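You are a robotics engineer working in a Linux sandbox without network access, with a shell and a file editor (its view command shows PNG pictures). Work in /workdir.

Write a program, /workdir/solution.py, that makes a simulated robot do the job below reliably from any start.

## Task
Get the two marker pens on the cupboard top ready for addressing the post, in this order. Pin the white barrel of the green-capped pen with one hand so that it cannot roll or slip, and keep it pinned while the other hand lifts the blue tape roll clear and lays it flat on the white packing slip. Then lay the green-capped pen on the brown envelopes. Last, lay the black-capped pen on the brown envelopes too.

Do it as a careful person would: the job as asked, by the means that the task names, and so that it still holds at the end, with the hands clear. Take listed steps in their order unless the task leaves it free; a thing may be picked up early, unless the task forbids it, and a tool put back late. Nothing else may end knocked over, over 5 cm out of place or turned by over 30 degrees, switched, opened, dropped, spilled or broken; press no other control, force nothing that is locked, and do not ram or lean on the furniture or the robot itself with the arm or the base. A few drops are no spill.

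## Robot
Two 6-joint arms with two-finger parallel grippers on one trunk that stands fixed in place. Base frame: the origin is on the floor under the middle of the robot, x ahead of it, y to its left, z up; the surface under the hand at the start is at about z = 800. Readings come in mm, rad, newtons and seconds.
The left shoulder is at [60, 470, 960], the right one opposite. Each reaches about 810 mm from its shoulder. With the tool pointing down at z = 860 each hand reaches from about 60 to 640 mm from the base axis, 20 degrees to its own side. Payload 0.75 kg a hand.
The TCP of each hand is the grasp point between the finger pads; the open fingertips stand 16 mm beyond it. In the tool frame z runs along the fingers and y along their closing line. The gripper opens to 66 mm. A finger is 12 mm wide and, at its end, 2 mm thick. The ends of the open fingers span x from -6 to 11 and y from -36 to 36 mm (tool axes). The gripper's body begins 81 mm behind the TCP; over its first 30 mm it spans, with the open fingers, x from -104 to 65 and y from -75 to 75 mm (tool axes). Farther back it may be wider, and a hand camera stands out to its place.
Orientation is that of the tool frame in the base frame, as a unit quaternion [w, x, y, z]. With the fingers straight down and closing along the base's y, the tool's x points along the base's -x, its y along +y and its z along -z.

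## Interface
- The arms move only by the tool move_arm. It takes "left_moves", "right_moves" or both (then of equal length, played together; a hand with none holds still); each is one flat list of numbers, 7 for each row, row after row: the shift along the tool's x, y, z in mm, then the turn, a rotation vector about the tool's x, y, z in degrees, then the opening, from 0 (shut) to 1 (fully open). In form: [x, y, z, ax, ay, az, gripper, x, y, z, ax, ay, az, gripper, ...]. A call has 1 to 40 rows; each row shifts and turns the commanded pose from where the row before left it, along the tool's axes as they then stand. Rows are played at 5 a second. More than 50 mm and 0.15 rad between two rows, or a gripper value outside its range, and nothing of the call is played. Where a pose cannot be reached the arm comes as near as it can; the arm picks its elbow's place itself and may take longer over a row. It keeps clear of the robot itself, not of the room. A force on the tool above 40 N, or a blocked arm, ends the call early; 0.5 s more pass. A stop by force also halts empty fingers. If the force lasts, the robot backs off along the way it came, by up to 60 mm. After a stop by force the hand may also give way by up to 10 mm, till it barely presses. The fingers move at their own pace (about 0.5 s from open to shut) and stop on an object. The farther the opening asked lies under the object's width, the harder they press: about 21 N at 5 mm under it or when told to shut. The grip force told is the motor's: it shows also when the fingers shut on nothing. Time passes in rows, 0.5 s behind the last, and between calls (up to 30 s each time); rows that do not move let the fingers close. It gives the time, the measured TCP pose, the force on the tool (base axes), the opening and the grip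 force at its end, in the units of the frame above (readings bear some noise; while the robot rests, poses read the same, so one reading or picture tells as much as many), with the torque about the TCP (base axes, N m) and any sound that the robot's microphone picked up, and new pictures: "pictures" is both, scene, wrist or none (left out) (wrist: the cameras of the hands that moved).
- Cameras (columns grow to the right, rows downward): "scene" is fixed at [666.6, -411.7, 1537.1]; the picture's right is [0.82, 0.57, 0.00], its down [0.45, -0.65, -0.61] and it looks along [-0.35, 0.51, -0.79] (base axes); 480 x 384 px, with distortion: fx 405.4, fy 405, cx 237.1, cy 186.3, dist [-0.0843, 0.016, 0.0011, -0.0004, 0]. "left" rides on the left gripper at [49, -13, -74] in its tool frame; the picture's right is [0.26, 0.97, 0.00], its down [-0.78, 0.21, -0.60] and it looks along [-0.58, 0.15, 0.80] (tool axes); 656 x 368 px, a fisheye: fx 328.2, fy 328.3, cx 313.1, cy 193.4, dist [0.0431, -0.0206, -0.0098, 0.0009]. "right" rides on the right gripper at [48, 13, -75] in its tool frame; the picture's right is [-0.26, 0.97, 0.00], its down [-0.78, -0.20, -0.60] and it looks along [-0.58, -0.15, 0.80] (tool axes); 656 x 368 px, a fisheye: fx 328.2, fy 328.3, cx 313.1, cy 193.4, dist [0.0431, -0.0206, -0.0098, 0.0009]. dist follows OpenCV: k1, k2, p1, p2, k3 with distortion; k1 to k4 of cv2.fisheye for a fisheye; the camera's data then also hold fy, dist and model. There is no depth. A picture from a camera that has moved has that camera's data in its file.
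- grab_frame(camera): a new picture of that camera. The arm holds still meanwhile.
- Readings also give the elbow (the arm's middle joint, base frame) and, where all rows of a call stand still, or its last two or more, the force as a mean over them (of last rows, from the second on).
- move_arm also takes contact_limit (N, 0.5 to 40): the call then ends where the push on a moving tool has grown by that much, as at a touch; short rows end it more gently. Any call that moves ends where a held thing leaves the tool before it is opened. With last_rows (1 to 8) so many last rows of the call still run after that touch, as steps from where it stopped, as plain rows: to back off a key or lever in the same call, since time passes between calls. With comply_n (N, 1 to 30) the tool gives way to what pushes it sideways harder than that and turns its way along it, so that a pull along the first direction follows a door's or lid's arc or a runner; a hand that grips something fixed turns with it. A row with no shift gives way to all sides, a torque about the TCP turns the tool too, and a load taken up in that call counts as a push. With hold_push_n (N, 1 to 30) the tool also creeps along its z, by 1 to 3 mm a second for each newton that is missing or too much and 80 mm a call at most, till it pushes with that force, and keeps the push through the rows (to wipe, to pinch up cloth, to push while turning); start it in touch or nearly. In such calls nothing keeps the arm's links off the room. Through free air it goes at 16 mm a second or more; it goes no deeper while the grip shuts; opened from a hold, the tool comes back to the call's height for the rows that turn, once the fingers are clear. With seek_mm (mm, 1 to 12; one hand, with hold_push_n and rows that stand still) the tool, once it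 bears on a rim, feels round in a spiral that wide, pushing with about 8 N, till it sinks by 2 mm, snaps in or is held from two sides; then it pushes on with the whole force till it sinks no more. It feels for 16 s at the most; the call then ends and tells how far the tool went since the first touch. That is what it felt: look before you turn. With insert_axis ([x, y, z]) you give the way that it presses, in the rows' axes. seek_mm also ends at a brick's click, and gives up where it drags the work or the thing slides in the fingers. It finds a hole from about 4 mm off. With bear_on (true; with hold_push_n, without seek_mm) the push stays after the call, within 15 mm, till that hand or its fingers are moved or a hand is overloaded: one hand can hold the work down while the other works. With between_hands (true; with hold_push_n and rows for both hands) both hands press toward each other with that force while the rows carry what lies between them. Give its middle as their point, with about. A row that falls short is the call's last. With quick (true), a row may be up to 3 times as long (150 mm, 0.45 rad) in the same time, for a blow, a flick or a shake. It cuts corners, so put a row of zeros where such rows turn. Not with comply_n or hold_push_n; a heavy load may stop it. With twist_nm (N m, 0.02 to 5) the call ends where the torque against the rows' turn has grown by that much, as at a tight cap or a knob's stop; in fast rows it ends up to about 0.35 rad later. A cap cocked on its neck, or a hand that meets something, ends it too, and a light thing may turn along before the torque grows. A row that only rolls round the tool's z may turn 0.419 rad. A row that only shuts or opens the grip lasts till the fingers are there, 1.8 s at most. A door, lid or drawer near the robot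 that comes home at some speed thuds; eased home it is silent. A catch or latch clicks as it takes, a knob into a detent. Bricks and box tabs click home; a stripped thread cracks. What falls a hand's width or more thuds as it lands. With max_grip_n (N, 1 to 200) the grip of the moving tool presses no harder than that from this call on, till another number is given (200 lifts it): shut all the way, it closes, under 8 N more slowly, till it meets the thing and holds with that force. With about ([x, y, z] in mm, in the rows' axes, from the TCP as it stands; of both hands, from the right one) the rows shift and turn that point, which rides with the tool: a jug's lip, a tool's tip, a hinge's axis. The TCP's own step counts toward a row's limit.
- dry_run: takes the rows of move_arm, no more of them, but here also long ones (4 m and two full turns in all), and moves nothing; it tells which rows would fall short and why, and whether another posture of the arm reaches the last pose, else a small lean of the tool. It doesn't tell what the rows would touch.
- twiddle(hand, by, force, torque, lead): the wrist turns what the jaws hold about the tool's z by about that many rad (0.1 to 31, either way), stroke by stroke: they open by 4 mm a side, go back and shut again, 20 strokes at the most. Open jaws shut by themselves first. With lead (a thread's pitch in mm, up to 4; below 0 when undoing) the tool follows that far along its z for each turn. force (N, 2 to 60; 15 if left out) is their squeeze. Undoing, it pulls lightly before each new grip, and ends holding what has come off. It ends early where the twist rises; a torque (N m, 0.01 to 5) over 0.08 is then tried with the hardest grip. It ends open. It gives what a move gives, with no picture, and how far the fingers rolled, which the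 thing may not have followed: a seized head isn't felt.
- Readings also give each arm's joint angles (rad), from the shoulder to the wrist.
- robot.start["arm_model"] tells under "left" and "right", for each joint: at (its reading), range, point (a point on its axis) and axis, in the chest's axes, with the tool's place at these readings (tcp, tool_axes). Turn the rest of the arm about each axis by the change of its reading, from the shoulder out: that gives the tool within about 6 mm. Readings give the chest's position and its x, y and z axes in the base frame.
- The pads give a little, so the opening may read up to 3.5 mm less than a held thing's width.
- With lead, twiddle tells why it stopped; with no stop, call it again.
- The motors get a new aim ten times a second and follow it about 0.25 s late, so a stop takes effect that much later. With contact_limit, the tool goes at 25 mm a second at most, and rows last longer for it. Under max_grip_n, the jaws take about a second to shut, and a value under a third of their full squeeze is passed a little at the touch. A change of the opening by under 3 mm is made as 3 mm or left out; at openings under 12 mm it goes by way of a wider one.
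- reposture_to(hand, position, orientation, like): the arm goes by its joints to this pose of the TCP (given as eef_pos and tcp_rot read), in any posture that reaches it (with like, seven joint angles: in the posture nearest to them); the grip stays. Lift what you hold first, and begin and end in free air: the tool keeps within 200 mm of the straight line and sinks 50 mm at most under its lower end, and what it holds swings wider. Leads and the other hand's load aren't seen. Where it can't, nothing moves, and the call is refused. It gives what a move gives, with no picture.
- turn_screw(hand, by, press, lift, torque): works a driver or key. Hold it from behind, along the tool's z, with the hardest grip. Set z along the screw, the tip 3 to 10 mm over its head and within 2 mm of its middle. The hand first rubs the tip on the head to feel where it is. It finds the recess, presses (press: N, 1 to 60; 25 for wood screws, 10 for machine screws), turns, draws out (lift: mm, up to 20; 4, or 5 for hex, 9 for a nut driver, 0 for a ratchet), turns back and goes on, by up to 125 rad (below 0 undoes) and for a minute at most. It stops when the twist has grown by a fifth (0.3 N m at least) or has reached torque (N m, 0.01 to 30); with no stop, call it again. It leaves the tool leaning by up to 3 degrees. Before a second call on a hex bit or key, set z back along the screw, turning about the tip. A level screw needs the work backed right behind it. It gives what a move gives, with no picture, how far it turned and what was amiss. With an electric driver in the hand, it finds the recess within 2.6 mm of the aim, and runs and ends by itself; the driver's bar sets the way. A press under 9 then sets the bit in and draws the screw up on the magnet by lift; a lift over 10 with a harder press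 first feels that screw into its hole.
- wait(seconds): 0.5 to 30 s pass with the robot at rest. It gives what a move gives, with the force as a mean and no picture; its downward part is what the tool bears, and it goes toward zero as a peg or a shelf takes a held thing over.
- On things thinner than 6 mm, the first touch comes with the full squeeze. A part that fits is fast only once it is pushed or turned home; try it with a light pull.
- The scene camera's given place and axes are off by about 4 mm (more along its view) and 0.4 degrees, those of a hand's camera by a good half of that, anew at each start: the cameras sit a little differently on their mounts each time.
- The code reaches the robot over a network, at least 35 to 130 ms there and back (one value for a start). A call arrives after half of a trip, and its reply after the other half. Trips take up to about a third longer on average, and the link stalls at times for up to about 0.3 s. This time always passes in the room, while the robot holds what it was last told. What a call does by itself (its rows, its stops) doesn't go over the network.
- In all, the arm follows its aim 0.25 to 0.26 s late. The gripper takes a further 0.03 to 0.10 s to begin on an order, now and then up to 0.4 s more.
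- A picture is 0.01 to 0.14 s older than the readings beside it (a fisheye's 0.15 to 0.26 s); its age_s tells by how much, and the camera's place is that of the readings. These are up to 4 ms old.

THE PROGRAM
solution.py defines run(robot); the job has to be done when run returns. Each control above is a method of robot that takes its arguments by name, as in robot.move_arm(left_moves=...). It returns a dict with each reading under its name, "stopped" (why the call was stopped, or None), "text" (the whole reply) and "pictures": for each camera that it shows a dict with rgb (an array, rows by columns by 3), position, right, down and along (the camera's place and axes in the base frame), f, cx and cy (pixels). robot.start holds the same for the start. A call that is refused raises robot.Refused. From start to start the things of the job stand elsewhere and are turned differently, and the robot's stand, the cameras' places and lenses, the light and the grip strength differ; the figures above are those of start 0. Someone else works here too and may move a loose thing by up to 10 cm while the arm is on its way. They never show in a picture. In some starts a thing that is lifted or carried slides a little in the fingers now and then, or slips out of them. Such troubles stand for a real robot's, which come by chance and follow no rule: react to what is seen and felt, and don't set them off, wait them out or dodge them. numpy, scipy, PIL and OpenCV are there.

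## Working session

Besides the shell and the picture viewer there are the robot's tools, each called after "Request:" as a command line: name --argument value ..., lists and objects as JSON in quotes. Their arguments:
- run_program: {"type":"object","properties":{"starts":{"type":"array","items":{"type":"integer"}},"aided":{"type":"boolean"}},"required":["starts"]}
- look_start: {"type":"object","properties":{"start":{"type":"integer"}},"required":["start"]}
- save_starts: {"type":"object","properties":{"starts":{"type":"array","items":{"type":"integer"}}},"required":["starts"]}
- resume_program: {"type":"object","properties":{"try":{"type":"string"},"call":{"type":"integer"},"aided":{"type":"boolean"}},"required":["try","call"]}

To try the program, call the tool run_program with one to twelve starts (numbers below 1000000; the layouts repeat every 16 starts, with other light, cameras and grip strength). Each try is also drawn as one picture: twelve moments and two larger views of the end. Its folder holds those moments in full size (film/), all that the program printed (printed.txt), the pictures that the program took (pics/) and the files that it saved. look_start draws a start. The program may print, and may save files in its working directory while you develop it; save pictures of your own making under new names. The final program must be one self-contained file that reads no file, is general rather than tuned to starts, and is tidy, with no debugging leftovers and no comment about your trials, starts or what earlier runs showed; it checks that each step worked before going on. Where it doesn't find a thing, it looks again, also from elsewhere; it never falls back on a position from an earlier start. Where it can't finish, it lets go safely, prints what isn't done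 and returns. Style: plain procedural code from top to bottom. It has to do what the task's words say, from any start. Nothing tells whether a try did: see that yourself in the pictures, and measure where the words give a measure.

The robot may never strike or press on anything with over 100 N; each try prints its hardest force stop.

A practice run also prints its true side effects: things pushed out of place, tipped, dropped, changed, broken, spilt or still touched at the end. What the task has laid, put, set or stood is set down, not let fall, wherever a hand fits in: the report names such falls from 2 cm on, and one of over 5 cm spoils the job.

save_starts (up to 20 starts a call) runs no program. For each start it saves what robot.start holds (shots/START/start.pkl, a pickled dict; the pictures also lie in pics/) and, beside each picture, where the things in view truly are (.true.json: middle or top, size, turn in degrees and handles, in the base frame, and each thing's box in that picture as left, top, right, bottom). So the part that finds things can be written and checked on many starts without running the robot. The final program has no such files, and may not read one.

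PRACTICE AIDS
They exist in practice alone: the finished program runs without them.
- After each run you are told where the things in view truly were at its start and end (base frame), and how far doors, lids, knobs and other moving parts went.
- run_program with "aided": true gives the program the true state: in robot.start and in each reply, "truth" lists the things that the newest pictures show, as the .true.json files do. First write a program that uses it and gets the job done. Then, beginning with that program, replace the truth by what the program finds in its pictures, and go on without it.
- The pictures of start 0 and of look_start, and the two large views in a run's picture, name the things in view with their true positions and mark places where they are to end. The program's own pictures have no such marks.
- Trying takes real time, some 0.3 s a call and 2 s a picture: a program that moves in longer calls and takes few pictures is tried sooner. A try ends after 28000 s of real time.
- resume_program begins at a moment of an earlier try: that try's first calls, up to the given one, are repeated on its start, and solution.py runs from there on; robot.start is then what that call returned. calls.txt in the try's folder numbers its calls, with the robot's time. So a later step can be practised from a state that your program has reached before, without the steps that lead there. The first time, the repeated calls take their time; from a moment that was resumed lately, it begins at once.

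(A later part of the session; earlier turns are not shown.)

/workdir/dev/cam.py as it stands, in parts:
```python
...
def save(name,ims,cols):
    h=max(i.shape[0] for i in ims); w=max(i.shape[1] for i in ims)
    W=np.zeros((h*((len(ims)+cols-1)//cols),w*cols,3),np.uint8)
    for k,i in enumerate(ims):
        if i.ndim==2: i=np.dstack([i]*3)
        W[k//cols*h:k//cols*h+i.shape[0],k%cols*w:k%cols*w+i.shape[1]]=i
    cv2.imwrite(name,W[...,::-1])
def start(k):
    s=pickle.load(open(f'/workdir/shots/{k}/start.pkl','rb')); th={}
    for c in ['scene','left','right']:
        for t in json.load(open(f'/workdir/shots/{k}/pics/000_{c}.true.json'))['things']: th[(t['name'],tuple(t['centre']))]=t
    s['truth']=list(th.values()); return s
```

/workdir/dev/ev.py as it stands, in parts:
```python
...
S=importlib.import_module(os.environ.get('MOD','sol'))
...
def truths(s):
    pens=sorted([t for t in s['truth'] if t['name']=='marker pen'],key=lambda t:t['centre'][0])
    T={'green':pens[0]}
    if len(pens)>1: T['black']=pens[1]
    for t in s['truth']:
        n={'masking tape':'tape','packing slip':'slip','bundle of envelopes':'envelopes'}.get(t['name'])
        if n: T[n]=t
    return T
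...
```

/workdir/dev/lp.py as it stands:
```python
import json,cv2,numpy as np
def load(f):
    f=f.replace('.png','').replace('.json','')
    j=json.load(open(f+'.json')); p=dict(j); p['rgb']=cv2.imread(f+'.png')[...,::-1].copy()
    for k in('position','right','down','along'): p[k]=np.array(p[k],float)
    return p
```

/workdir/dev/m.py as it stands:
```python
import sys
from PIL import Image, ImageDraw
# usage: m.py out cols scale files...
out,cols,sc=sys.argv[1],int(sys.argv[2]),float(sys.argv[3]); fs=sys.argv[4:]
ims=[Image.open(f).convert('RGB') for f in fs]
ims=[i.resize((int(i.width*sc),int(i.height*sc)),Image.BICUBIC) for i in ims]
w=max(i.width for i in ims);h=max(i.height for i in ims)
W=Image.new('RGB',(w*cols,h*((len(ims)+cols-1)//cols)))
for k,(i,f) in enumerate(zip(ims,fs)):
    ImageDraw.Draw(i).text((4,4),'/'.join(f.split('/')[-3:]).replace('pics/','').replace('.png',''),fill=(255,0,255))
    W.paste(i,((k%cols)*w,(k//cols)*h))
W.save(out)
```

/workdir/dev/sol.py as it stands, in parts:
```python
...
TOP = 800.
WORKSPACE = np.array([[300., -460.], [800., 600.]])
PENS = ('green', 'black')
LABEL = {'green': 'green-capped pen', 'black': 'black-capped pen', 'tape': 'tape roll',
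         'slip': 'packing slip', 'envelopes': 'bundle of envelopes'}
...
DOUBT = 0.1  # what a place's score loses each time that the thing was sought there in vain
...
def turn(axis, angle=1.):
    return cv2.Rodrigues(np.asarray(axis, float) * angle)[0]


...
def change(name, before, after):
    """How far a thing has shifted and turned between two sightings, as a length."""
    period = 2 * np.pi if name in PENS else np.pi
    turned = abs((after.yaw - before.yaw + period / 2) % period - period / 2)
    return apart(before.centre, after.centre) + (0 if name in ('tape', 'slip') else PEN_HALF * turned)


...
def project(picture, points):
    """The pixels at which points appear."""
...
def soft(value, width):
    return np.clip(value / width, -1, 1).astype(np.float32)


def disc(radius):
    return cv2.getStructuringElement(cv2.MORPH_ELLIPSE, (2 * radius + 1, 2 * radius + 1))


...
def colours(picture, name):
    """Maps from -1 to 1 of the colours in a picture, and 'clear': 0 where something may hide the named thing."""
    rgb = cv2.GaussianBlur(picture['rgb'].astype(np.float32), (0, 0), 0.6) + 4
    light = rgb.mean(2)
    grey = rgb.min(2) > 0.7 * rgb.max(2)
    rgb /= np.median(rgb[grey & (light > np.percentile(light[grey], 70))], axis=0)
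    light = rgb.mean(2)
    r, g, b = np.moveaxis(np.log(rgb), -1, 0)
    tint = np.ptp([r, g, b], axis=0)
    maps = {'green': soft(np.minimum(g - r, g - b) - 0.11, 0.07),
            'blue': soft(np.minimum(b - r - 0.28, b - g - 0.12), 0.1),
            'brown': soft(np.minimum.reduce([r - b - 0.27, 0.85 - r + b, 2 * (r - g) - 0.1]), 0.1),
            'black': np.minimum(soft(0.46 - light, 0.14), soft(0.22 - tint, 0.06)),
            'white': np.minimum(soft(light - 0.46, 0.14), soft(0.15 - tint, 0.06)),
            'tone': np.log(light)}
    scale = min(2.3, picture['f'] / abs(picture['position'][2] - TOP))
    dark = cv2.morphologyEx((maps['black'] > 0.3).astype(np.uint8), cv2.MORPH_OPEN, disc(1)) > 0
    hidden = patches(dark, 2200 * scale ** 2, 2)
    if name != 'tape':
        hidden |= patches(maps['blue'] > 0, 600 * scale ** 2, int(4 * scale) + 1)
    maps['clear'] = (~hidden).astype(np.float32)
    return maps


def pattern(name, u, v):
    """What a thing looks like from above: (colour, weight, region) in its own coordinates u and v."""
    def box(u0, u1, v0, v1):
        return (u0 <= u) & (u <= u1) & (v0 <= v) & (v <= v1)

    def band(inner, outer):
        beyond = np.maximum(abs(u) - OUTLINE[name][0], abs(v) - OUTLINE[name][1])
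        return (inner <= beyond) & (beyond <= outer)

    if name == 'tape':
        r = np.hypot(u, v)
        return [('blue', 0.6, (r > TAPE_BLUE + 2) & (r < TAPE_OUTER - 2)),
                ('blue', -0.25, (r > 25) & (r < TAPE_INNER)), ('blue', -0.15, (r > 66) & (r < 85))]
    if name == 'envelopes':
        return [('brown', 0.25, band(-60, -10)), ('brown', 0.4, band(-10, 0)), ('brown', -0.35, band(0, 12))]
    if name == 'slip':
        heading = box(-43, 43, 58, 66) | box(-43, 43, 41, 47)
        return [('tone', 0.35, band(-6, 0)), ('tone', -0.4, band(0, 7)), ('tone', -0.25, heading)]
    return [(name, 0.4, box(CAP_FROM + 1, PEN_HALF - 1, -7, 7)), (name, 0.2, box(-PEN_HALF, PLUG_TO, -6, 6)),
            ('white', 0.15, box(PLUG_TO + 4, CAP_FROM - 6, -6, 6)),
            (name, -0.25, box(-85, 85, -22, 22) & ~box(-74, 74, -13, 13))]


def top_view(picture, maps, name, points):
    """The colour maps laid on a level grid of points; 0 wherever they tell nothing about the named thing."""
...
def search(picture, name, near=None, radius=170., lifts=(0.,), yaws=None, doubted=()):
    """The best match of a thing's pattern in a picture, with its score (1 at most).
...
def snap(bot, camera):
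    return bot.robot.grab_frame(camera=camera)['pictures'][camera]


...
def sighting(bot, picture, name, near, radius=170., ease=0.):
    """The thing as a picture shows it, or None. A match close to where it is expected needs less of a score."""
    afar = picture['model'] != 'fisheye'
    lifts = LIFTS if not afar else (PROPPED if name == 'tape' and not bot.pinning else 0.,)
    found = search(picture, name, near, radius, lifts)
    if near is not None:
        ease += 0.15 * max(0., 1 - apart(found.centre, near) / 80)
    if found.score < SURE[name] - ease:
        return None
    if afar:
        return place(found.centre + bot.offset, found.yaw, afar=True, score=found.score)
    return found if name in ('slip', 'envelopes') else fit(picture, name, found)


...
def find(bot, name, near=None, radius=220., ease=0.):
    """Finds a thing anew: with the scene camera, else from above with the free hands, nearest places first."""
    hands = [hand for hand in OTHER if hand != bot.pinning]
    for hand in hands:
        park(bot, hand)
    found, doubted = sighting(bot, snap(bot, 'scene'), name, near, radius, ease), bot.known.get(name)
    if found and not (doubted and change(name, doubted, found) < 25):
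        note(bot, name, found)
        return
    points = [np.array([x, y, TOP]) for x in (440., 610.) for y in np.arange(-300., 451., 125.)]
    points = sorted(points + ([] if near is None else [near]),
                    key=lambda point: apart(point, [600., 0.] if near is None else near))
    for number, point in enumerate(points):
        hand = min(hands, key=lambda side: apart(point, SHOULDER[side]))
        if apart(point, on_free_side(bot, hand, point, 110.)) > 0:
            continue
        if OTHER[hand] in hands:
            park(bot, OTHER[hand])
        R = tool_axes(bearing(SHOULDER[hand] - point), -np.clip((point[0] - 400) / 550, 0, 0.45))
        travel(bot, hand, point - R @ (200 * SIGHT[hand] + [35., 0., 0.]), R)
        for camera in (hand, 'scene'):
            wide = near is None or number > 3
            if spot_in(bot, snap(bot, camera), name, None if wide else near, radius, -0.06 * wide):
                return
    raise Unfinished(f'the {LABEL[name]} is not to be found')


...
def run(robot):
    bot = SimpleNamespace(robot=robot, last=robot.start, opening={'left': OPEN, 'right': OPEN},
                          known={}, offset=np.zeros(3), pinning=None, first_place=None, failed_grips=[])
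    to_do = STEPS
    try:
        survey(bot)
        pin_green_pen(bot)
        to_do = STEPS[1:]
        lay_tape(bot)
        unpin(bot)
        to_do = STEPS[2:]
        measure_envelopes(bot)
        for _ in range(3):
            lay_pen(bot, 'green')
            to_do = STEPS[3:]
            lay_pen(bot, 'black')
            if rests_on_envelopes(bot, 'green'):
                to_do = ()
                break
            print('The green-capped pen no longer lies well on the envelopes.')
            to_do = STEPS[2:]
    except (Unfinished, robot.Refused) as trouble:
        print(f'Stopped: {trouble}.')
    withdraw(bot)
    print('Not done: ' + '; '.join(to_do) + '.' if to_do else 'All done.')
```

```bash
cd /workdir/dev; python - <<'E'
import pickle,numpy as np,cv2,glob,sol as S
from cam import start,save
from lp import load
from ev import truths
R=pickle.load(open('ev.pkl','rb'))
def pic(k): return load(sorted(glob.glob(f'../runs/{k}/pics/*_scene.png'))[1]) if isinstance(k,str) else start(k)['pictures']['scene']
def crop(p,c):
    x,y=np.meshgrid(np.arange(-110,110,1.)+c[0],np.arange(-110,110,1.)+c[1],indexing='ij')
    return cv2.remap(p['rgb'],S.project(p,np.dstack([x,y,x*0+809])),None,cv2.INTER_CUBIC)
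ims=[]
for r in sorted(R,key=lambda r:r[2])[:14]:
    k=r[0]; T=truths(start(int(k.split('start')[1])%16 if isinstance(k,str) else k)); i=crop(pic(k),T['black']['centre']); cv2.putText(i,f'{str(k)[-4:]} T{r[2]:.2f}',(2,14),0,.5,(255,0,255),1); ims.append(i)
for r in sorted(R,key=lambda r:-r[3])[:21]:
    i=crop(pic(r[0]),r[6]); cv2.putText(i,f'{str(r[0])[-4:]} F{r[3]:.2f} {r[6]}',(2,14),0,.45,(255,0,255),1); ims.append(i)
save('v.png',ims,7)
E
```

```text
(no output)
```

View /workdir/dev/v.png

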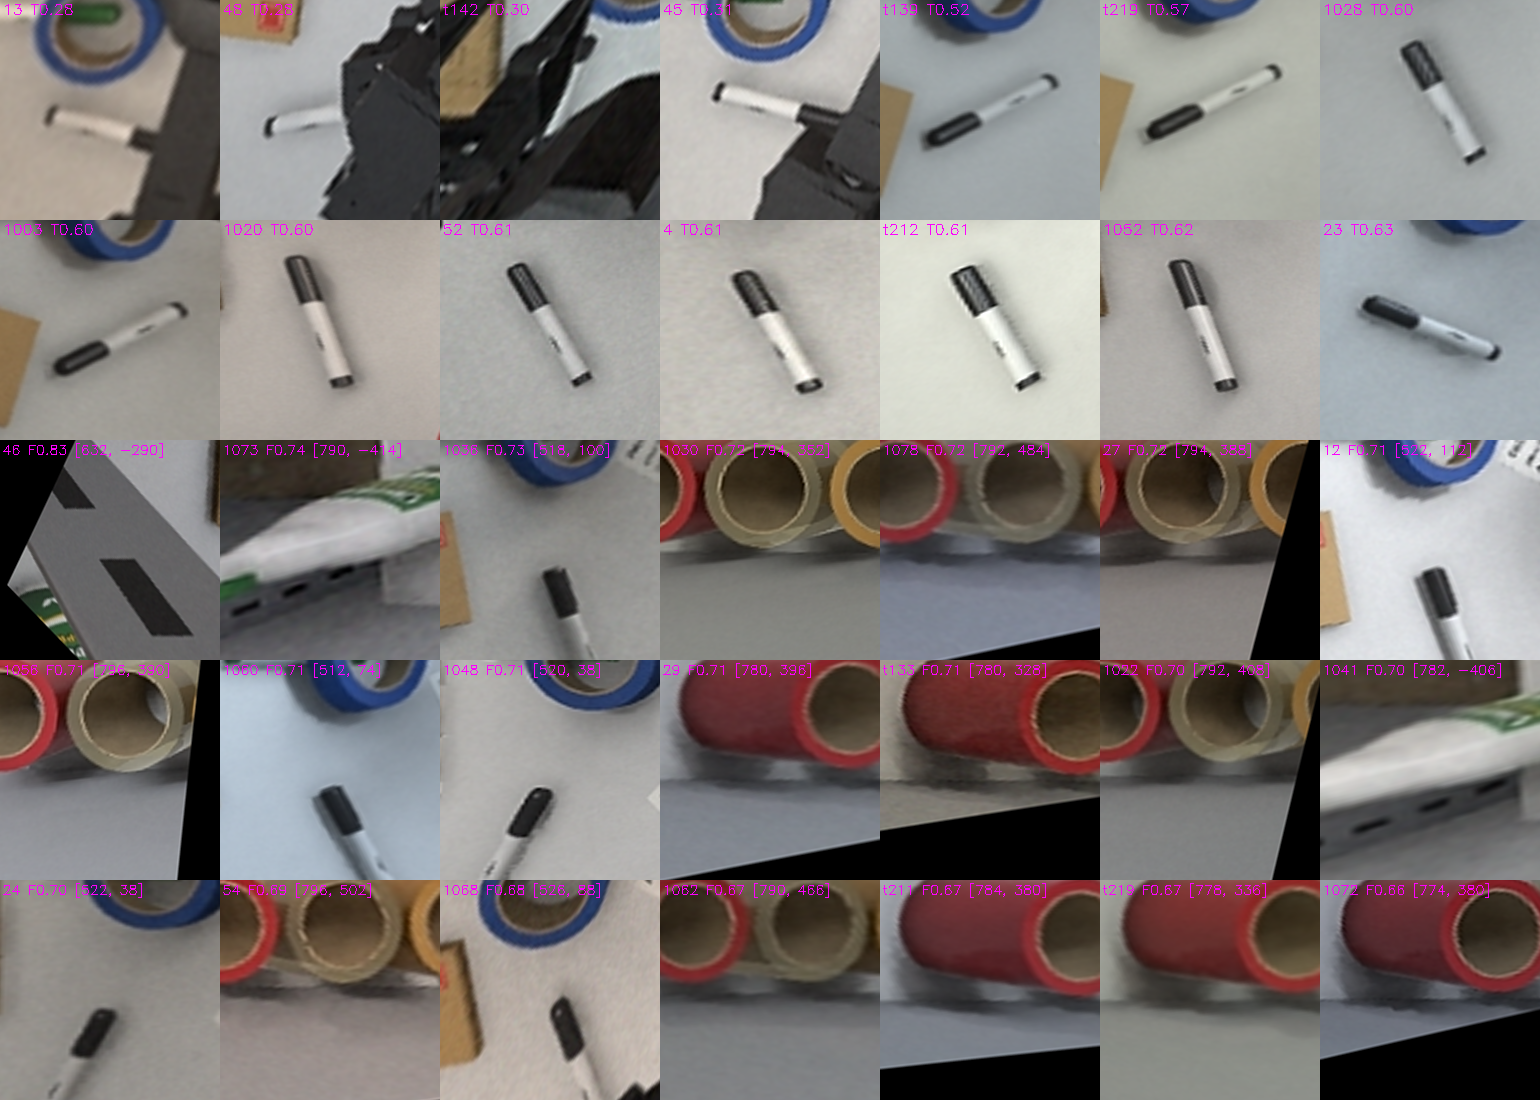

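```bash
cd /workdir/dev; grep -m6 -A1 "snap" ../runs/013_start218/trace.txt | head -8; grep -A2 "snap right" ../runs/013_start218/trace.txt | head -12; cat > mkset.py <<'E'
"""pairs the searches in traces with their pictures -> set.pkl"""
import re,glob,os,pickle,numpy as np
out=[]
for r in sorted(glob.glob('../runs/01[013-9]_*')+glob.glob('../runs/0[2-9]*')):
    if not os.path.exists(r+'/trace.txt'): continue
    pics=[f for f in sorted(glob.glob(r+'/pics/*.png')) if '/000_' not in f]; k=-1
    L=open(r+'/trace.txt').read().split('\n')
    for i,l in enumerate(L):
        m=re.match(r' *snap (\w+)',l)
        if m:
            k+=1
            assert k>=len(pics) or m[1] in pics[k],(r,l,pics[k])
        m=re.match(r' *search pic (\w+) (None|\[.*?\]) ([\d.]+) (.*)-> <(\[.*?\]) y(-?\d+) s(-?[\d.]+)',l)
        if m and k<len(pics):
            out.append(dict(f=pics[k],name=m[1],near=eval(m[2]),radius=float(m[3]),rest=m[4],at=eval(m[5]),yaw=float(m[6]),score=float(m[7]),cam=pics[k].split('_')[-1][:-4]))
pickle.dump(out,open('set.pkl','wb'))
import collections; print(collections.Counter((o['name'],o['cam']=='scene',o['radius']) for o in out))
E
python mkset.py
```

```text
  snap scene -> pic  #3
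  search pic tape None 220.0 (10.0) -> <[460, -48, 822] y0 s0.81> 
--
  snap scene -> pic  #4
  search pic envelopes None 220.0 (0.0) -> <[504, -292, 807] y8 s0.77> 
--
  snap scene -> pic  #5
  search pic slip None 220.0 (0.0) -> <[560, 214, 800] y108 s0.69> 
  snap right -> pic  #11
  search pic green [458, -116, 809] 170.0 (-8.0,4.0,16.0) -> <[454, -112, 801] y88 s0.79> 
  fit pic green <[454, -112, 801] y88 s0.79> -> <[454, -106, 805] y90 a0.87> 
--
   snap right -> pic  #20
   search pic green [454, -106, 809] 22.0 [-10, 0, 10] (1.6) -> <[452, -116, 799] y90 s0.46> 
   fit pic green <[452, -116, 799] y90 s0.46> -> <[450, -113, 801] y91 a0.80> 
--
 snap right -> pic  #111
 search pic envelopes [499, -295, 807] 170.0 (-8.0,4.0,16.0) -> <[503, -297, 799] y8 s0.83> 
 calibrate <[499, -295, 807] y8 s0.77> <[503, -297, 807] y8 s0.83> -> None 
--
Counter({('envelopes', False, 170.0): 83, ('envelopes', True, 130.0): 78, ('black', True, 220.0): 77, ('black', False, 170.0): 63, ('green', False, 170.0): 61, ('tape', False, 170.0): 59, ('green', False, 120.0): 59, ('green', False, 22.0): 58, ('slip', True, 130.0): 57, ('black', False, 22.0): 52, ('black', False, 220.0): 32, ('tape', False, 22.0): 30, ('black', False, 120.0): 30, ('tape', True, 220.0): 29, ('envelopes', True, 220.0): 28, ('slip', True, 220.0): 28, ('green', True, 110.0): 28, ('tape', True, 170.0): 28, ('slip', True, 12.0): 24, ('envelopes', True, 12.0): 24, ('envelopes', True, 28.0): 11, ('green', True, 220.0): 2})
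```

```bash
cd /workdir/dev; cat > ex.py <<'E'
import sys,pickle,glob,numpy as np,cv2,sol as S
from cam import start
from lp import load
from ev import truths
from multiprocessing import Pool
cv2.setNumThreads(1)
R=pickle.load(open('ev.pkl','rb')); R=[r for r in R if r[2]>.4]
sub=sorted(R,key=lambda r:r[2])[:14]; sub+=[r for r in sorted(R,key=lambda r:-r[3]) if r not in sub][:18]
hand=[o for o in pickle.load(open('set.pkl','rb')) if o['name']=='black' and o['cam']!='scene' and o['radius']>100 and o['score']>.5]
hand=sorted(hand,key=lambda o:o['score']); hand=hand[:16]+hand[16::8]
col0,top0,pat0=S.colours,S.top_view,S.pattern
def variant(v):
    S.WORKSPACE[1,0]=v.get('xmax',800)
    def colours(p,n):
        m=col0(p,n); rgb=cv2.GaussianBlur(p['rgb'].astype(np.float32),(0,0),v.get('blur',.6))+4
        light=rgb.mean(2); grey=rgb.min(2)>.7*rgb.max(2); rgb/=np.median(rgb[grey&(light>np.percentile(light[grey],70))],axis=0)
        m['grey']=S.soft(v.get('tint',.22)-np.ptp(np.log(rgb),axis=2),.06); return m
    def top(p,maps,n,pts):
        view=top0(p,maps,n,pts)
        if 'th' in v:
            px=S.project(p,pts); tone=cv2.remap(maps['tone'],px,None,cv2.INTER_LINEAR); grey=cv2.remap(maps['grey'],px,None,cv2.INTER_LINEAR)
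            rel=np.minimum(S.soft(cv2.morphologyEx(tone,cv2.MORPH_BLACKHAT,S.disc(v.get('r',7)))-v['th'],v.get('w',.2)),grey)*view['clear']
            a=v.get('mix',1); view['black']=a*rel+(1-a)*view['black']
        return view
    S.colours,S.top_view=colours,top
def one(a):
    v,r=a; variant(v)
    if isinstance(r,dict):
        p=load(r['f']); c=np.array(r['at'],float); t=S.search(p,'black',c,14.,S.LIFTS,np.radians(r['yaw']+np.array([-4,0,4]))); f=S.search(p,'black',c,170.,(c[2]-809,),np.radians(np.arange(0,360,8)),[c]*20)
        return 'h',r['f'][8:-4].replace('_start',':').replace('pics/',''),t.score,f.score,f.centre[:2].round().astype(int).tolist()
    k=r[0]; T=truths(start(int(k.split('start')[1])%16 if isinstance(k,str) else k)); c=np.array(T['black']['centre'],float)
    p=load(sorted(glob.glob(f'../runs/{k}/pics/*_scene.png'))[1]) if isinstance(k,str) else start(k)['pictures']['scene']
    t=S.search(p,'black',c,60.,yaws=np.radians(T['black']['yaw']+np.arange(-8,9,4))); f=S.search(p,'black',yaws=np.radians(np.arange(2,360,8)),doubted=[t.centre]*20)
    return 's',str(k)[-4:],t.score,f.score,f.centre[:2].round().astype(int).tolist()
if __name__=='__main__':
  P=Pool(2)
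  for v in eval(sys.argv[1]):
    O=P.map(one,[(v,r) for r in sub+hand],2); print(v)
    for kind in 'sh':
        o=[x for x in O if x[0]==kind]
        print(' ',kind,'true',np.percentile([x[2] for x in o],[0,10,50]).round(2),'false',np.percentile([x[3] for x in o],[50,90,100]).round(2),'tight',[(x[1],round(x[2],2),round(x[3],2),x[4]) for x in sorted(o,key=lambda x:x[2]-x[3])[:3]],flush=True)
E
time python ex.py "[{},dict(xmax=750),dict(th=.35),dict(th=.5),dict(th=.4,mix=.5),dict(th=.4,r=9,tint=.26)]"
```

```text
{}
  s true [0.52 0.59 0.73] false [0.68 0.73 0.83] tight [('t219', 0.58, 0.65, [782, 338]), ('1056', 0.69, 0.7, [796, 390]), ('1078', 0.77, 0.73, [792, 482])]
  h true [0.53 0.6  0.72] false [0.47 0.59 0.6 ] tight [('011:130/274_right', 0.63, 0.59, [386, -21]), ('010:104/193_left', 0.63, 0.56, [528, 42]), ('013:215/213_right', 0.7, 0.59, [501, -22])]
{'xmax': 750}
  s true [0.52 0.59 0.73] false [0.49 0.71 0.83] tight [('1068', 0.71, 0.68, [526, 86]), ('46', 0.88, 0.83, [632, -292]), ('24', 0.79, 0.7, [522, 40])]
  h true [0.53 0.6  0.72] false [0.47 0.59 0.6 ] tight [('011:130/274_right', 0.63, 0.59, [386, -21]), ('010:104/193_left', 0.63, 0.56, [528, 42]), ('013:215/213_right', 0.7, 0.59, [501, -22])]
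{'th': 0.35}
  s true [0.62 0.77 0.94] false [0.57 0.71 0.73] tight [('1068', 0.73, 0.7, [528, 86]), ('t212', 0.62, 0.4, [474, 114]), ('1048', 0.94, 0.72, [520, 36])]
  h true [0.54 0.64 0.82] false [0.48 0.6  0.68] tight [('011:130/274_right', 0.63, 0.59, [386, -21]), ('010:104/311_right', 0.68, 0.6, [373, 3]), ('011:139/025_left', 0.54, 0.39, [478, 62])]
{'th': 0.5}
  s true [0.52 0.62 0.87] false [0.5  0.69 0.72] tight [('1068', 0.73, 0.7, [526, 86]), ('1020', 0.54, 0.38, [470, 94]), ('t212', 0.52, 0.35, [474, 114])]
  h true [0.53 0.58 0.75] false [0.47 0.59 0.66] tight [('011:130/274_right', 0.64, 0.6, [386, -21]), ('010:102/250_right', 0.53, 0.47, [526, -287]), ('010:104/311_right', 0.64, 0.53, [373, 3])]
{'th': 0.4, 'mix': 0.5}
  s true [0.6  0.68 0.82] false [0.52 0.7  0.72] tight [('1068', 0.72, 0.69, [526, 86]), ('24', 0.85, 0.7, [522, 40]), ('4', 0.67, 0.5, [514, 70])]
  h true [0.54 0.62 0.76] false [0.47 0.6  0.62] tight [('011:130/274_right', 0.63, 0.59, [386, -21]), ('010:104/311_right', 0.61, 0.51, [373, 3]), ('010:102/250_right', 0.58, 0.46, [526, -287])]
{'th': 0.4, 'r': 9, 'tint': 0.26}
  s true [0.73 0.85 0.93] false [0.59 0.71 0.83] tight [('1068', 0.73, 0.7, [526, 92]), ('46', 0.95, 0.83, [630, -292]), ('1030', 0.95, 0.74, [796, 384])]
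  h true [0.54 0.65 0.81] false [0.48 0.6  0.68] tight [('011:130/274_right', 0.63, 0.59, [386, -21]), ('010:104/311_right', 0.68, 0.59, [373, 3]), ('010:102/250_right', 0.6, 0.47, [526, -287])]
real	2m49.662s
user	5m24.939s
sys	0m2.006s
```

```bash
cd /workdir/dev; sed -i "s/a=v.get('mix',1); view\['black'\]=a\*rel+(1-a)\*view\['black'\]/a=v.get('mix',1); view['black']=np.maximum(rel,view['black']) if a=='max' else a*rel+(1-a)*view['black']/" ex.py; time python ex.py "[dict(th=.35,r=9,tint=.25,xmax=750),dict(th=.35,r=9,tint=.25,xmax=750,mix='max'),dict(th=.42,r=9,tint=.25,xmax=750,mix='max'),dict(th=.35,r=8,tint=.28,xmax=750,w=.12)]"; python m.py v.png 2 1 ../runs/011_start130/pics/274_right.png ../runs/010_start104/pics/311_right.png ../runs/010_start102/pics/250_right.png ../shots/1068/pics/000_scene.png
```

```text
{'th': 0.35, 'r': 9, 'tint': 0.25, 'xmax': 750}
  s true [0.72 0.87 0.94] false [0.58 0.71 0.83] tight [('1068', 0.72, 0.69, [526, 92]), ('46', 0.94, 0.83, [632, -292]), ('24', 0.93, 0.71, [522, 40])]
  h true [0.53 0.65 0.83] false [0.48 0.61 0.68] tight [('011:130/274_right', 0.63, 0.59, [386, -21]), ('010:104/311_right', 0.68, 0.61, [373, 3]), ('011:139/025_left', 0.53, 0.39, [478, 62])]
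{'th': 0.35, 'r': 9, 'tint': 0.25, 'xmax': 750, 'mix': 'max'}
  s true [0.72 0.87 0.94] false [0.59 0.71 0.83] tight [('1068', 0.72, 0.69, [526, 92]), ('46', 0.93, 0.83, [632, -292]), ('24', 0.93, 0.71, [522, 40])]
  h true [0.53 0.66 0.84] false [0.5  0.61 0.68] tight [('011:130/274_right', 0.63, 0.59, [386, -21]), ('010:104/311_right', 0.68, 0.61, [373, 3]), ('011:139/025_left', 0.53, 0.39, [478, 62])]
{'th': 0.42, 'r': 9, 'tint': 0.25, 'xmax': 750, 'mix': 'max'}
  s true [0.73 0.83 0.92] false [0.58 0.71 0.83] tight [('1068', 0.73, 0.7, [528, 86]), ('46', 0.94, 0.83, [632, -292]), ('24', 0.92, 0.71, [522, 40])]
  h true [0.54 0.65 0.81] false [0.5  0.6  0.68] tight [('011:130/274_right', 0.63, 0.59, [386, -21]), ('010:104/311_right', 0.67, 0.58, [373, 3]), ('010:102/250_right', 0.6, 0.47, [526, -287])]
{'th': 0.35, 'r': 8, 'tint': 0.28, 'xmax': 750, 'w': 0.12}
  s true [0.73 0.85 0.95] false [0.59 0.72 0.84] tight [('1068', 0.73, 0.7, [528, 86]), ('46', 0.95, 0.84, [632, -290]), ('1048', 0.94, 0.72, [520, 38])]
  h true [0.54 0.65 0.84] false [0.49 0.61 0.68] tight [('011:130/274_right', 0.63, 0.59, [386, -21]), ('010:104/311_right', 0.69, 0.6, [373, 3]), ('011:139/025_left', 0.54, 0.4, [478, 62])]
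real	1m52.879s
user	3m33.699s
sys	0m2.856s
```

View /workdir/dev/v.png

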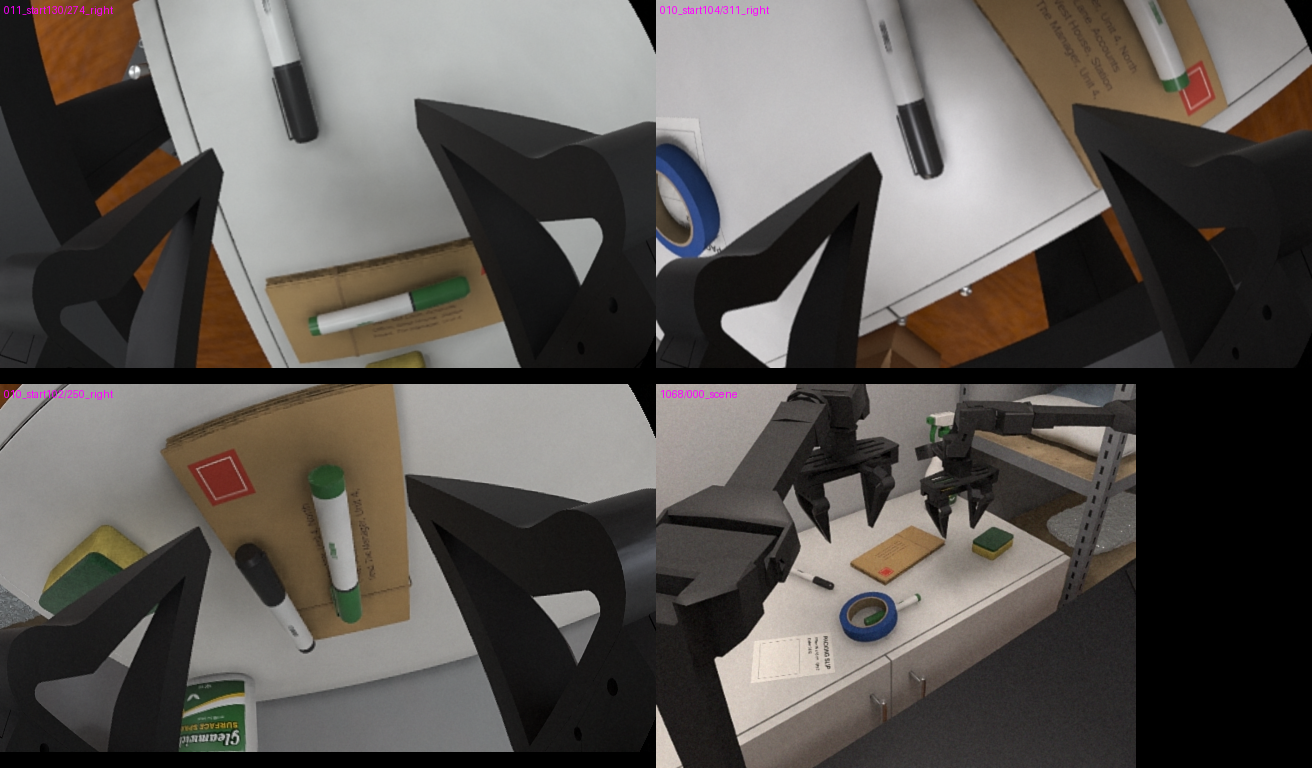

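```bash
cd /workdir/dev; python - <<'E'
s=open('sol.py').read()
def rep(a,b):
    global s
    assert s.count(a)==1,a
    s=s.replace(a,b)
rep("[800., 600.]","[750., 600.]")
rep("""            'black': np.minimum(soft(0.46 - light, 0.14), soft(0.22 - tint, 0.06)),
""","""            'grey': soft(0.25 - tint, 0.06),
            'black': np.minimum(soft(0.46 - light, 0.14), soft(0.22 - tint, 0.06)),
""")
rep("""    if name == 'slip':
        clear = clear * (view['white'] > 0)""","""    if name == 'black':  # small or glossy parts are only darker than what lies round them
        darker = cv2.morphologyEx(view['tone'], cv2.MORPH_BLACKHAT, disc(9))
        view['black'] = np.maximum(view['black'], np.minimum(soft(darker - 0.38, 0.2), view['grey']))
    if name == 'slip':
        clear = clear * (view['white'] > 0)""")
rep("""    found = search(picture, name, near, radius, lifts)
""","""    found = search(picture, name, near, radius, lifts, doubted=bot.doubted[name] if afar else ())
""")
rep("""    found, doubted = sighting(bot, snap(bot, 'scene'), name, near, radius, ease), bot.known.get(name)
    if found and not (doubted and change(name, doubted, found) < 25):
""","""    before = bot.known.get(name)
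    if before and before.afar:
        bot.doubted[name].append(before.centre - bot.offset)
    found = sighting(bot, snap(bot, 'scene'), name, near, radius, ease)
    if found and not (before and change(name, before, found) < 25):
""")
rep("""                          known={}, offset=np.zeros(3), pinning=None, first_place=None, failed_grips=[])""",
"""                          known={}, doubted={name: [] for name in LABEL}, offset=np.zeros(3),
                          pinning=None, first_place=None, failed_grips=[])""")
open('sol.py','w').write(s)
E
time python ev.py tape,envelopes,slip,green > ev.out 2>&1; cat ev.out
```

```text
tape 164 true [0.59 0.61 0.66 0.81 0.94] false [0.07 0.12 0.14 0.26] err [ 6. 12. 36.]
  low   [('25', 0.59, 0.09), ('1069', 0.6, 0.04), ('1021', 0.6, 0.04), ('28', 0.61, 0.04), ('44', 0.62, 0.04), ('1001', 0.62, 0.04), ('52', 0.62, 0.14), ('1020', 0.62, 0.04), ('17', 0.62, 0.01), ('137r', 0.63, 0.04)]
  false [('1041', 0.82, 0.26, [446, 208]), ('48', 0.89, 0.16, [410, 202]), ('142r', 0.72, 0.15, [484, 58]), ('52', 0.62, 0.14, [420, 6]), ('13', 0.86, 0.14, [434, 202]), ('45', 0.94, 0.14, [460, 180]), ('1047', 0.8, 0.14, [326, 90]), ('1003', 0.84, 0.13, [336, 112])]
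  loses []
  yaw   []
envelopes 164 true [0.46 0.51 0.67 0.82 0.92] false [0.44 0.52 0.59 0.62] err [ 7. 18. 38.]
  low   [('1008', 0.46, 0.34), ('1041', 0.47, 0.54), ('15', 0.5, 0.29), ('142r', 0.5, 0.32), ('1047', 0.55, 0.38), ('52', 0.56, 0.3), ('1073', 0.56, 0.32), ('1028', 0.6, 0.41), ('2', 0.6, 0.31), ('1044', 0.62, 0.37)]
  false [('139r', 0.85, 0.62, [734, 598]), ('1014', 0.87, 0.6, [746, 596]), ('37', 0.9, 0.59, [740, 598]), ('1061', 0.85, 0.59, [730, 594]), ('5', 0.87, 0.59, [742, 590]), ('1035', 0.88, 0.58, [730, 590]), ('1019', 0.9, 0.58, [728, 598]), ('1003', 0.9, 0.57, [748, 598])]
  loses [('1041', 0.47, 0.54)]
  yaw   []
slip 164 true [0.23 0.39 0.56 0.68 0.78] false [0.29 0.31 0.32 0.33] err [ 6. 13. 28.]
  low   [('1010', 0.23, 0.29), ('1001', 0.35, 0.26), ('1040', 0.36, 0.28), ('41', 0.37, 0.33), ('48', 0.47, 0.26), ('1035', 0.48, 0.29), ('1026', 0.5, 0.29), ('1075', 0.51, 0.29), ('45', 0.51, 0.27), ('211r', 0.53, 0.32)]
  false [('53', 0.68, 0.33, [504, 220]), ('41', 0.37, 0.33, [378, 470]), ('1004', 0.67, 0.33, [440, 316]), ('1046', 0.7, 0.32, [456, 292]), ('37', 0.73, 0.32, [588, 58]), ('15', 0.7, 0.32, [672, 372]), ('211r', 0.53, 0.32, [486, 304]), ('23', 0.66, 0.32, [464, 318])]
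  loses [('1010', 0.23, 0.29)]
  yaw   []
green 164 true [0.37 0.44 0.5  0.61 0.82] false [0.4  0.45 0.52 0.53] err [10. 18. 28.]
  low   [('25', 0.37, 0.46), ('53', 0.39, 0.39), ('1021', 0.39, 0.38), ('26', 0.44, 0.4), ('1069', 0.44, 0.38), ('214r', 0.44, 0.41), ('106r', 0.45, 0.39), ('3', 0.47, 0.41), ('24', 0.48, 0.41), ('17', 0.48, 0.39)]
  false [('132r', 0.66, 0.53, [337, -27]), ('1032', 0.64, 0.52, [338, -3]), ('216r', 0.59, 0.52, [345, -13]), ('48', 0.82, 0.52, [408, 129]), ('20', 0.67, 0.51, [344, -11]), ('1010', 0.72, 0.51, [334, -25]), ('31', 0.68, 0.5, [384, 61]), ('13', 0.58, 0.49, [432, 127])]
  loses [('25', 0.37, 0.46), ('53', 0.39, 0.39), ('1021', 0.39, 0.38)]
  yaw   [('46', 0.5, 22)]
real	4m59.137s
user	9m35.829s
sys	0m4.511s
```

```bash
cd /workdir; python dev/m.py dev/v.png 4 0.85 shots/{1041,1008,15,52,1010,1001,1040,41,25,53,1021}/pics/000_scene.png $(ls runs/011_start142/pics/*scene.png | sed -n 2p)
```

```text
(no output)
```

View /workdir/dev/v.png

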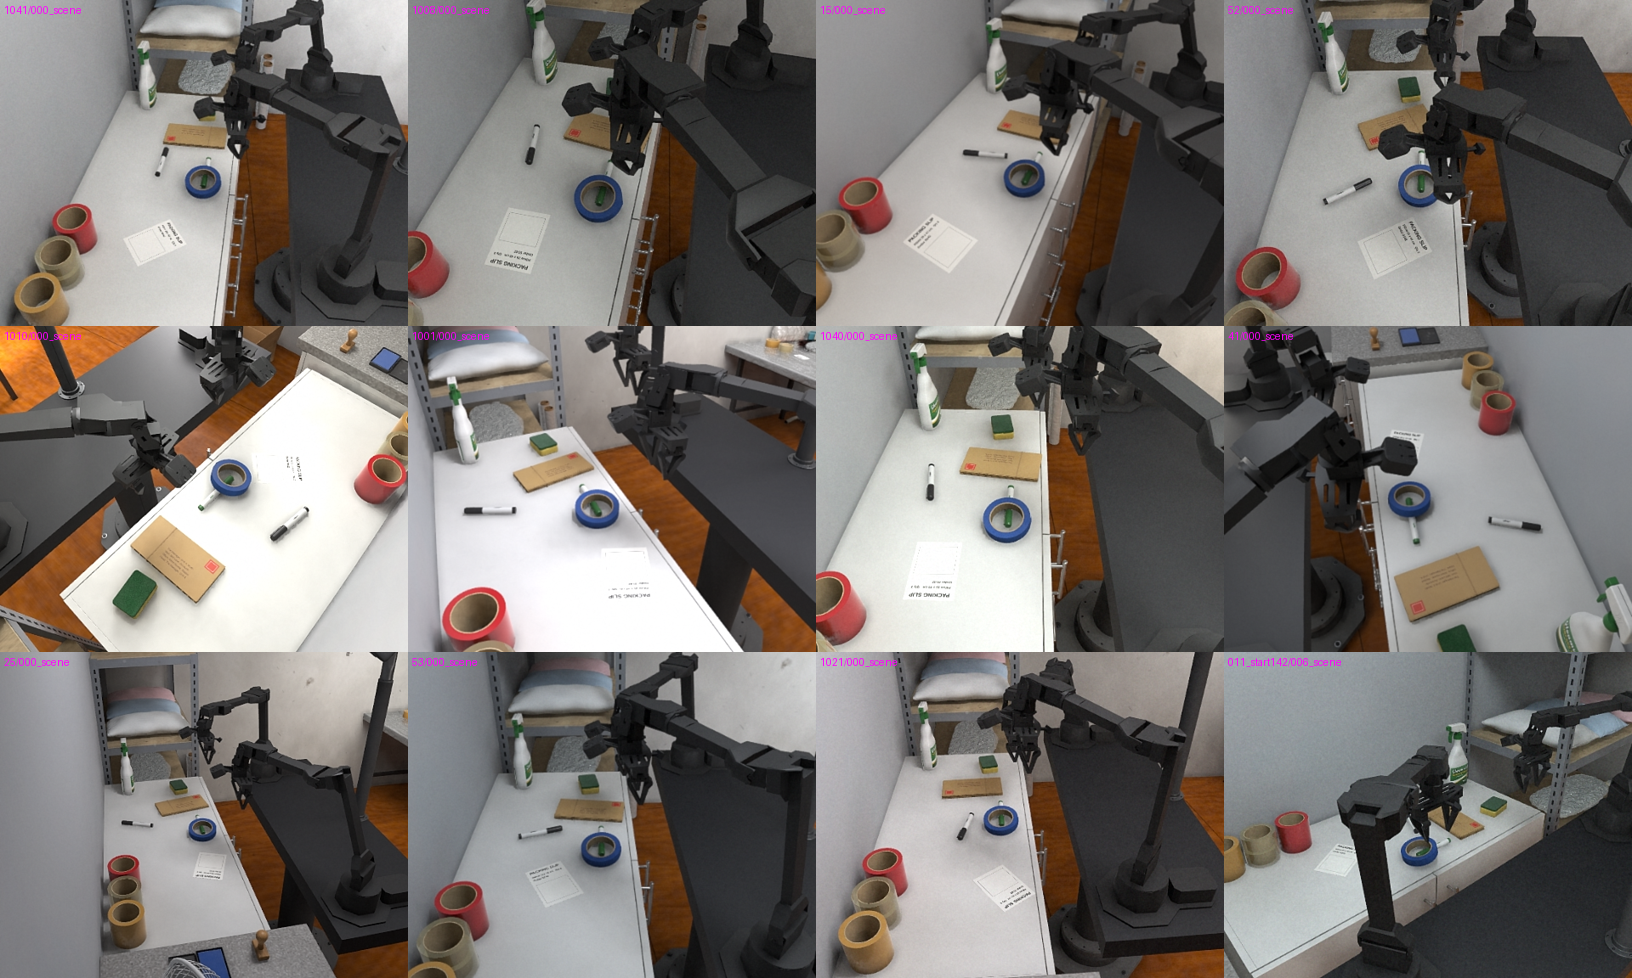

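```bash
cd /workdir/dev; cat > t6.py <<'E'
import numpy as np,cv2,sol as S
from cam import start,save
from ev import truths
def grid(t,z,h=130,st=1.):
    u,v=np.meshgrid(np.arange(-h,h,st),np.arange(h,-h,-st))
    return np.dstack([u,v,0*u])@S.turn(S.UP,np.radians(t['yaw'])).T+[*t['centre'][:2],z]
ims=[]
u8=lambda a:((np.clip(a,-1,1)+1)*127).astype(np.uint8)
for k,cam,n in [(1041,'scene','envelopes'),(1047,'scene','envelopes'),(1073,'scene','envelopes'),(1010,'scene','slip'),(1001,'scene','slip'),(1040,'scene','slip'),(1010,'left','slip'),(1001,'left','slip'),(1008,'left','slip'),(2,'left','slip'),(1035,'scene','slip'),(1026,'scene','slip')]:
    s=start(k); p=s['pictures'][cam]; t=truths(s)[n]; z=814 if n=='envelopes' else 800
    im=cv2.remap(p['rgb'],S.project(p,grid(t,z)),None,cv2.INTER_CUBIC); cv2.putText(im,f'{k} {cam}',(2,14),0,.5,(255,0,255),1); ims.append(im)
    m=S.colours(p,n); v=S.top_view(p,m,n,grid(t,z,st=2.)); ims.append(cv2.resize(u8(v['brown' if n=='envelopes' else 'tone']),None,fx=2,fy=2))
    if n=='envelopes':
        c=np.median(cv2.remap(p['rgb'],S.project(p,grid(t,z,40)),None,1).reshape(-1,3),axis=0)+4; rgb=p['rgb']+4.; light=rgb.mean(2); grey=rgb.min(2)>.7*rgb.max(2); w=np.median(rgb[grey&(light>np.percentile(light[grey],70))],axis=0); l=np.log(c/w); print(k,c,w,l[0]-l[2],l[0]-l[1])
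save('v.png',ims,6)
E
python t6.py
```

```text
1041 [161. 136.  96.] [207. 205. 203.] 0.4975433592930451 0.15904066512145004
1047 [126. 102.  69.] [185. 181. 175.] 0.5466055511994079 0.18945029985470785
1073 [137. 112.  81.] [185. 182. 183.] 0.5146620989187822 0.18513291653150082
```

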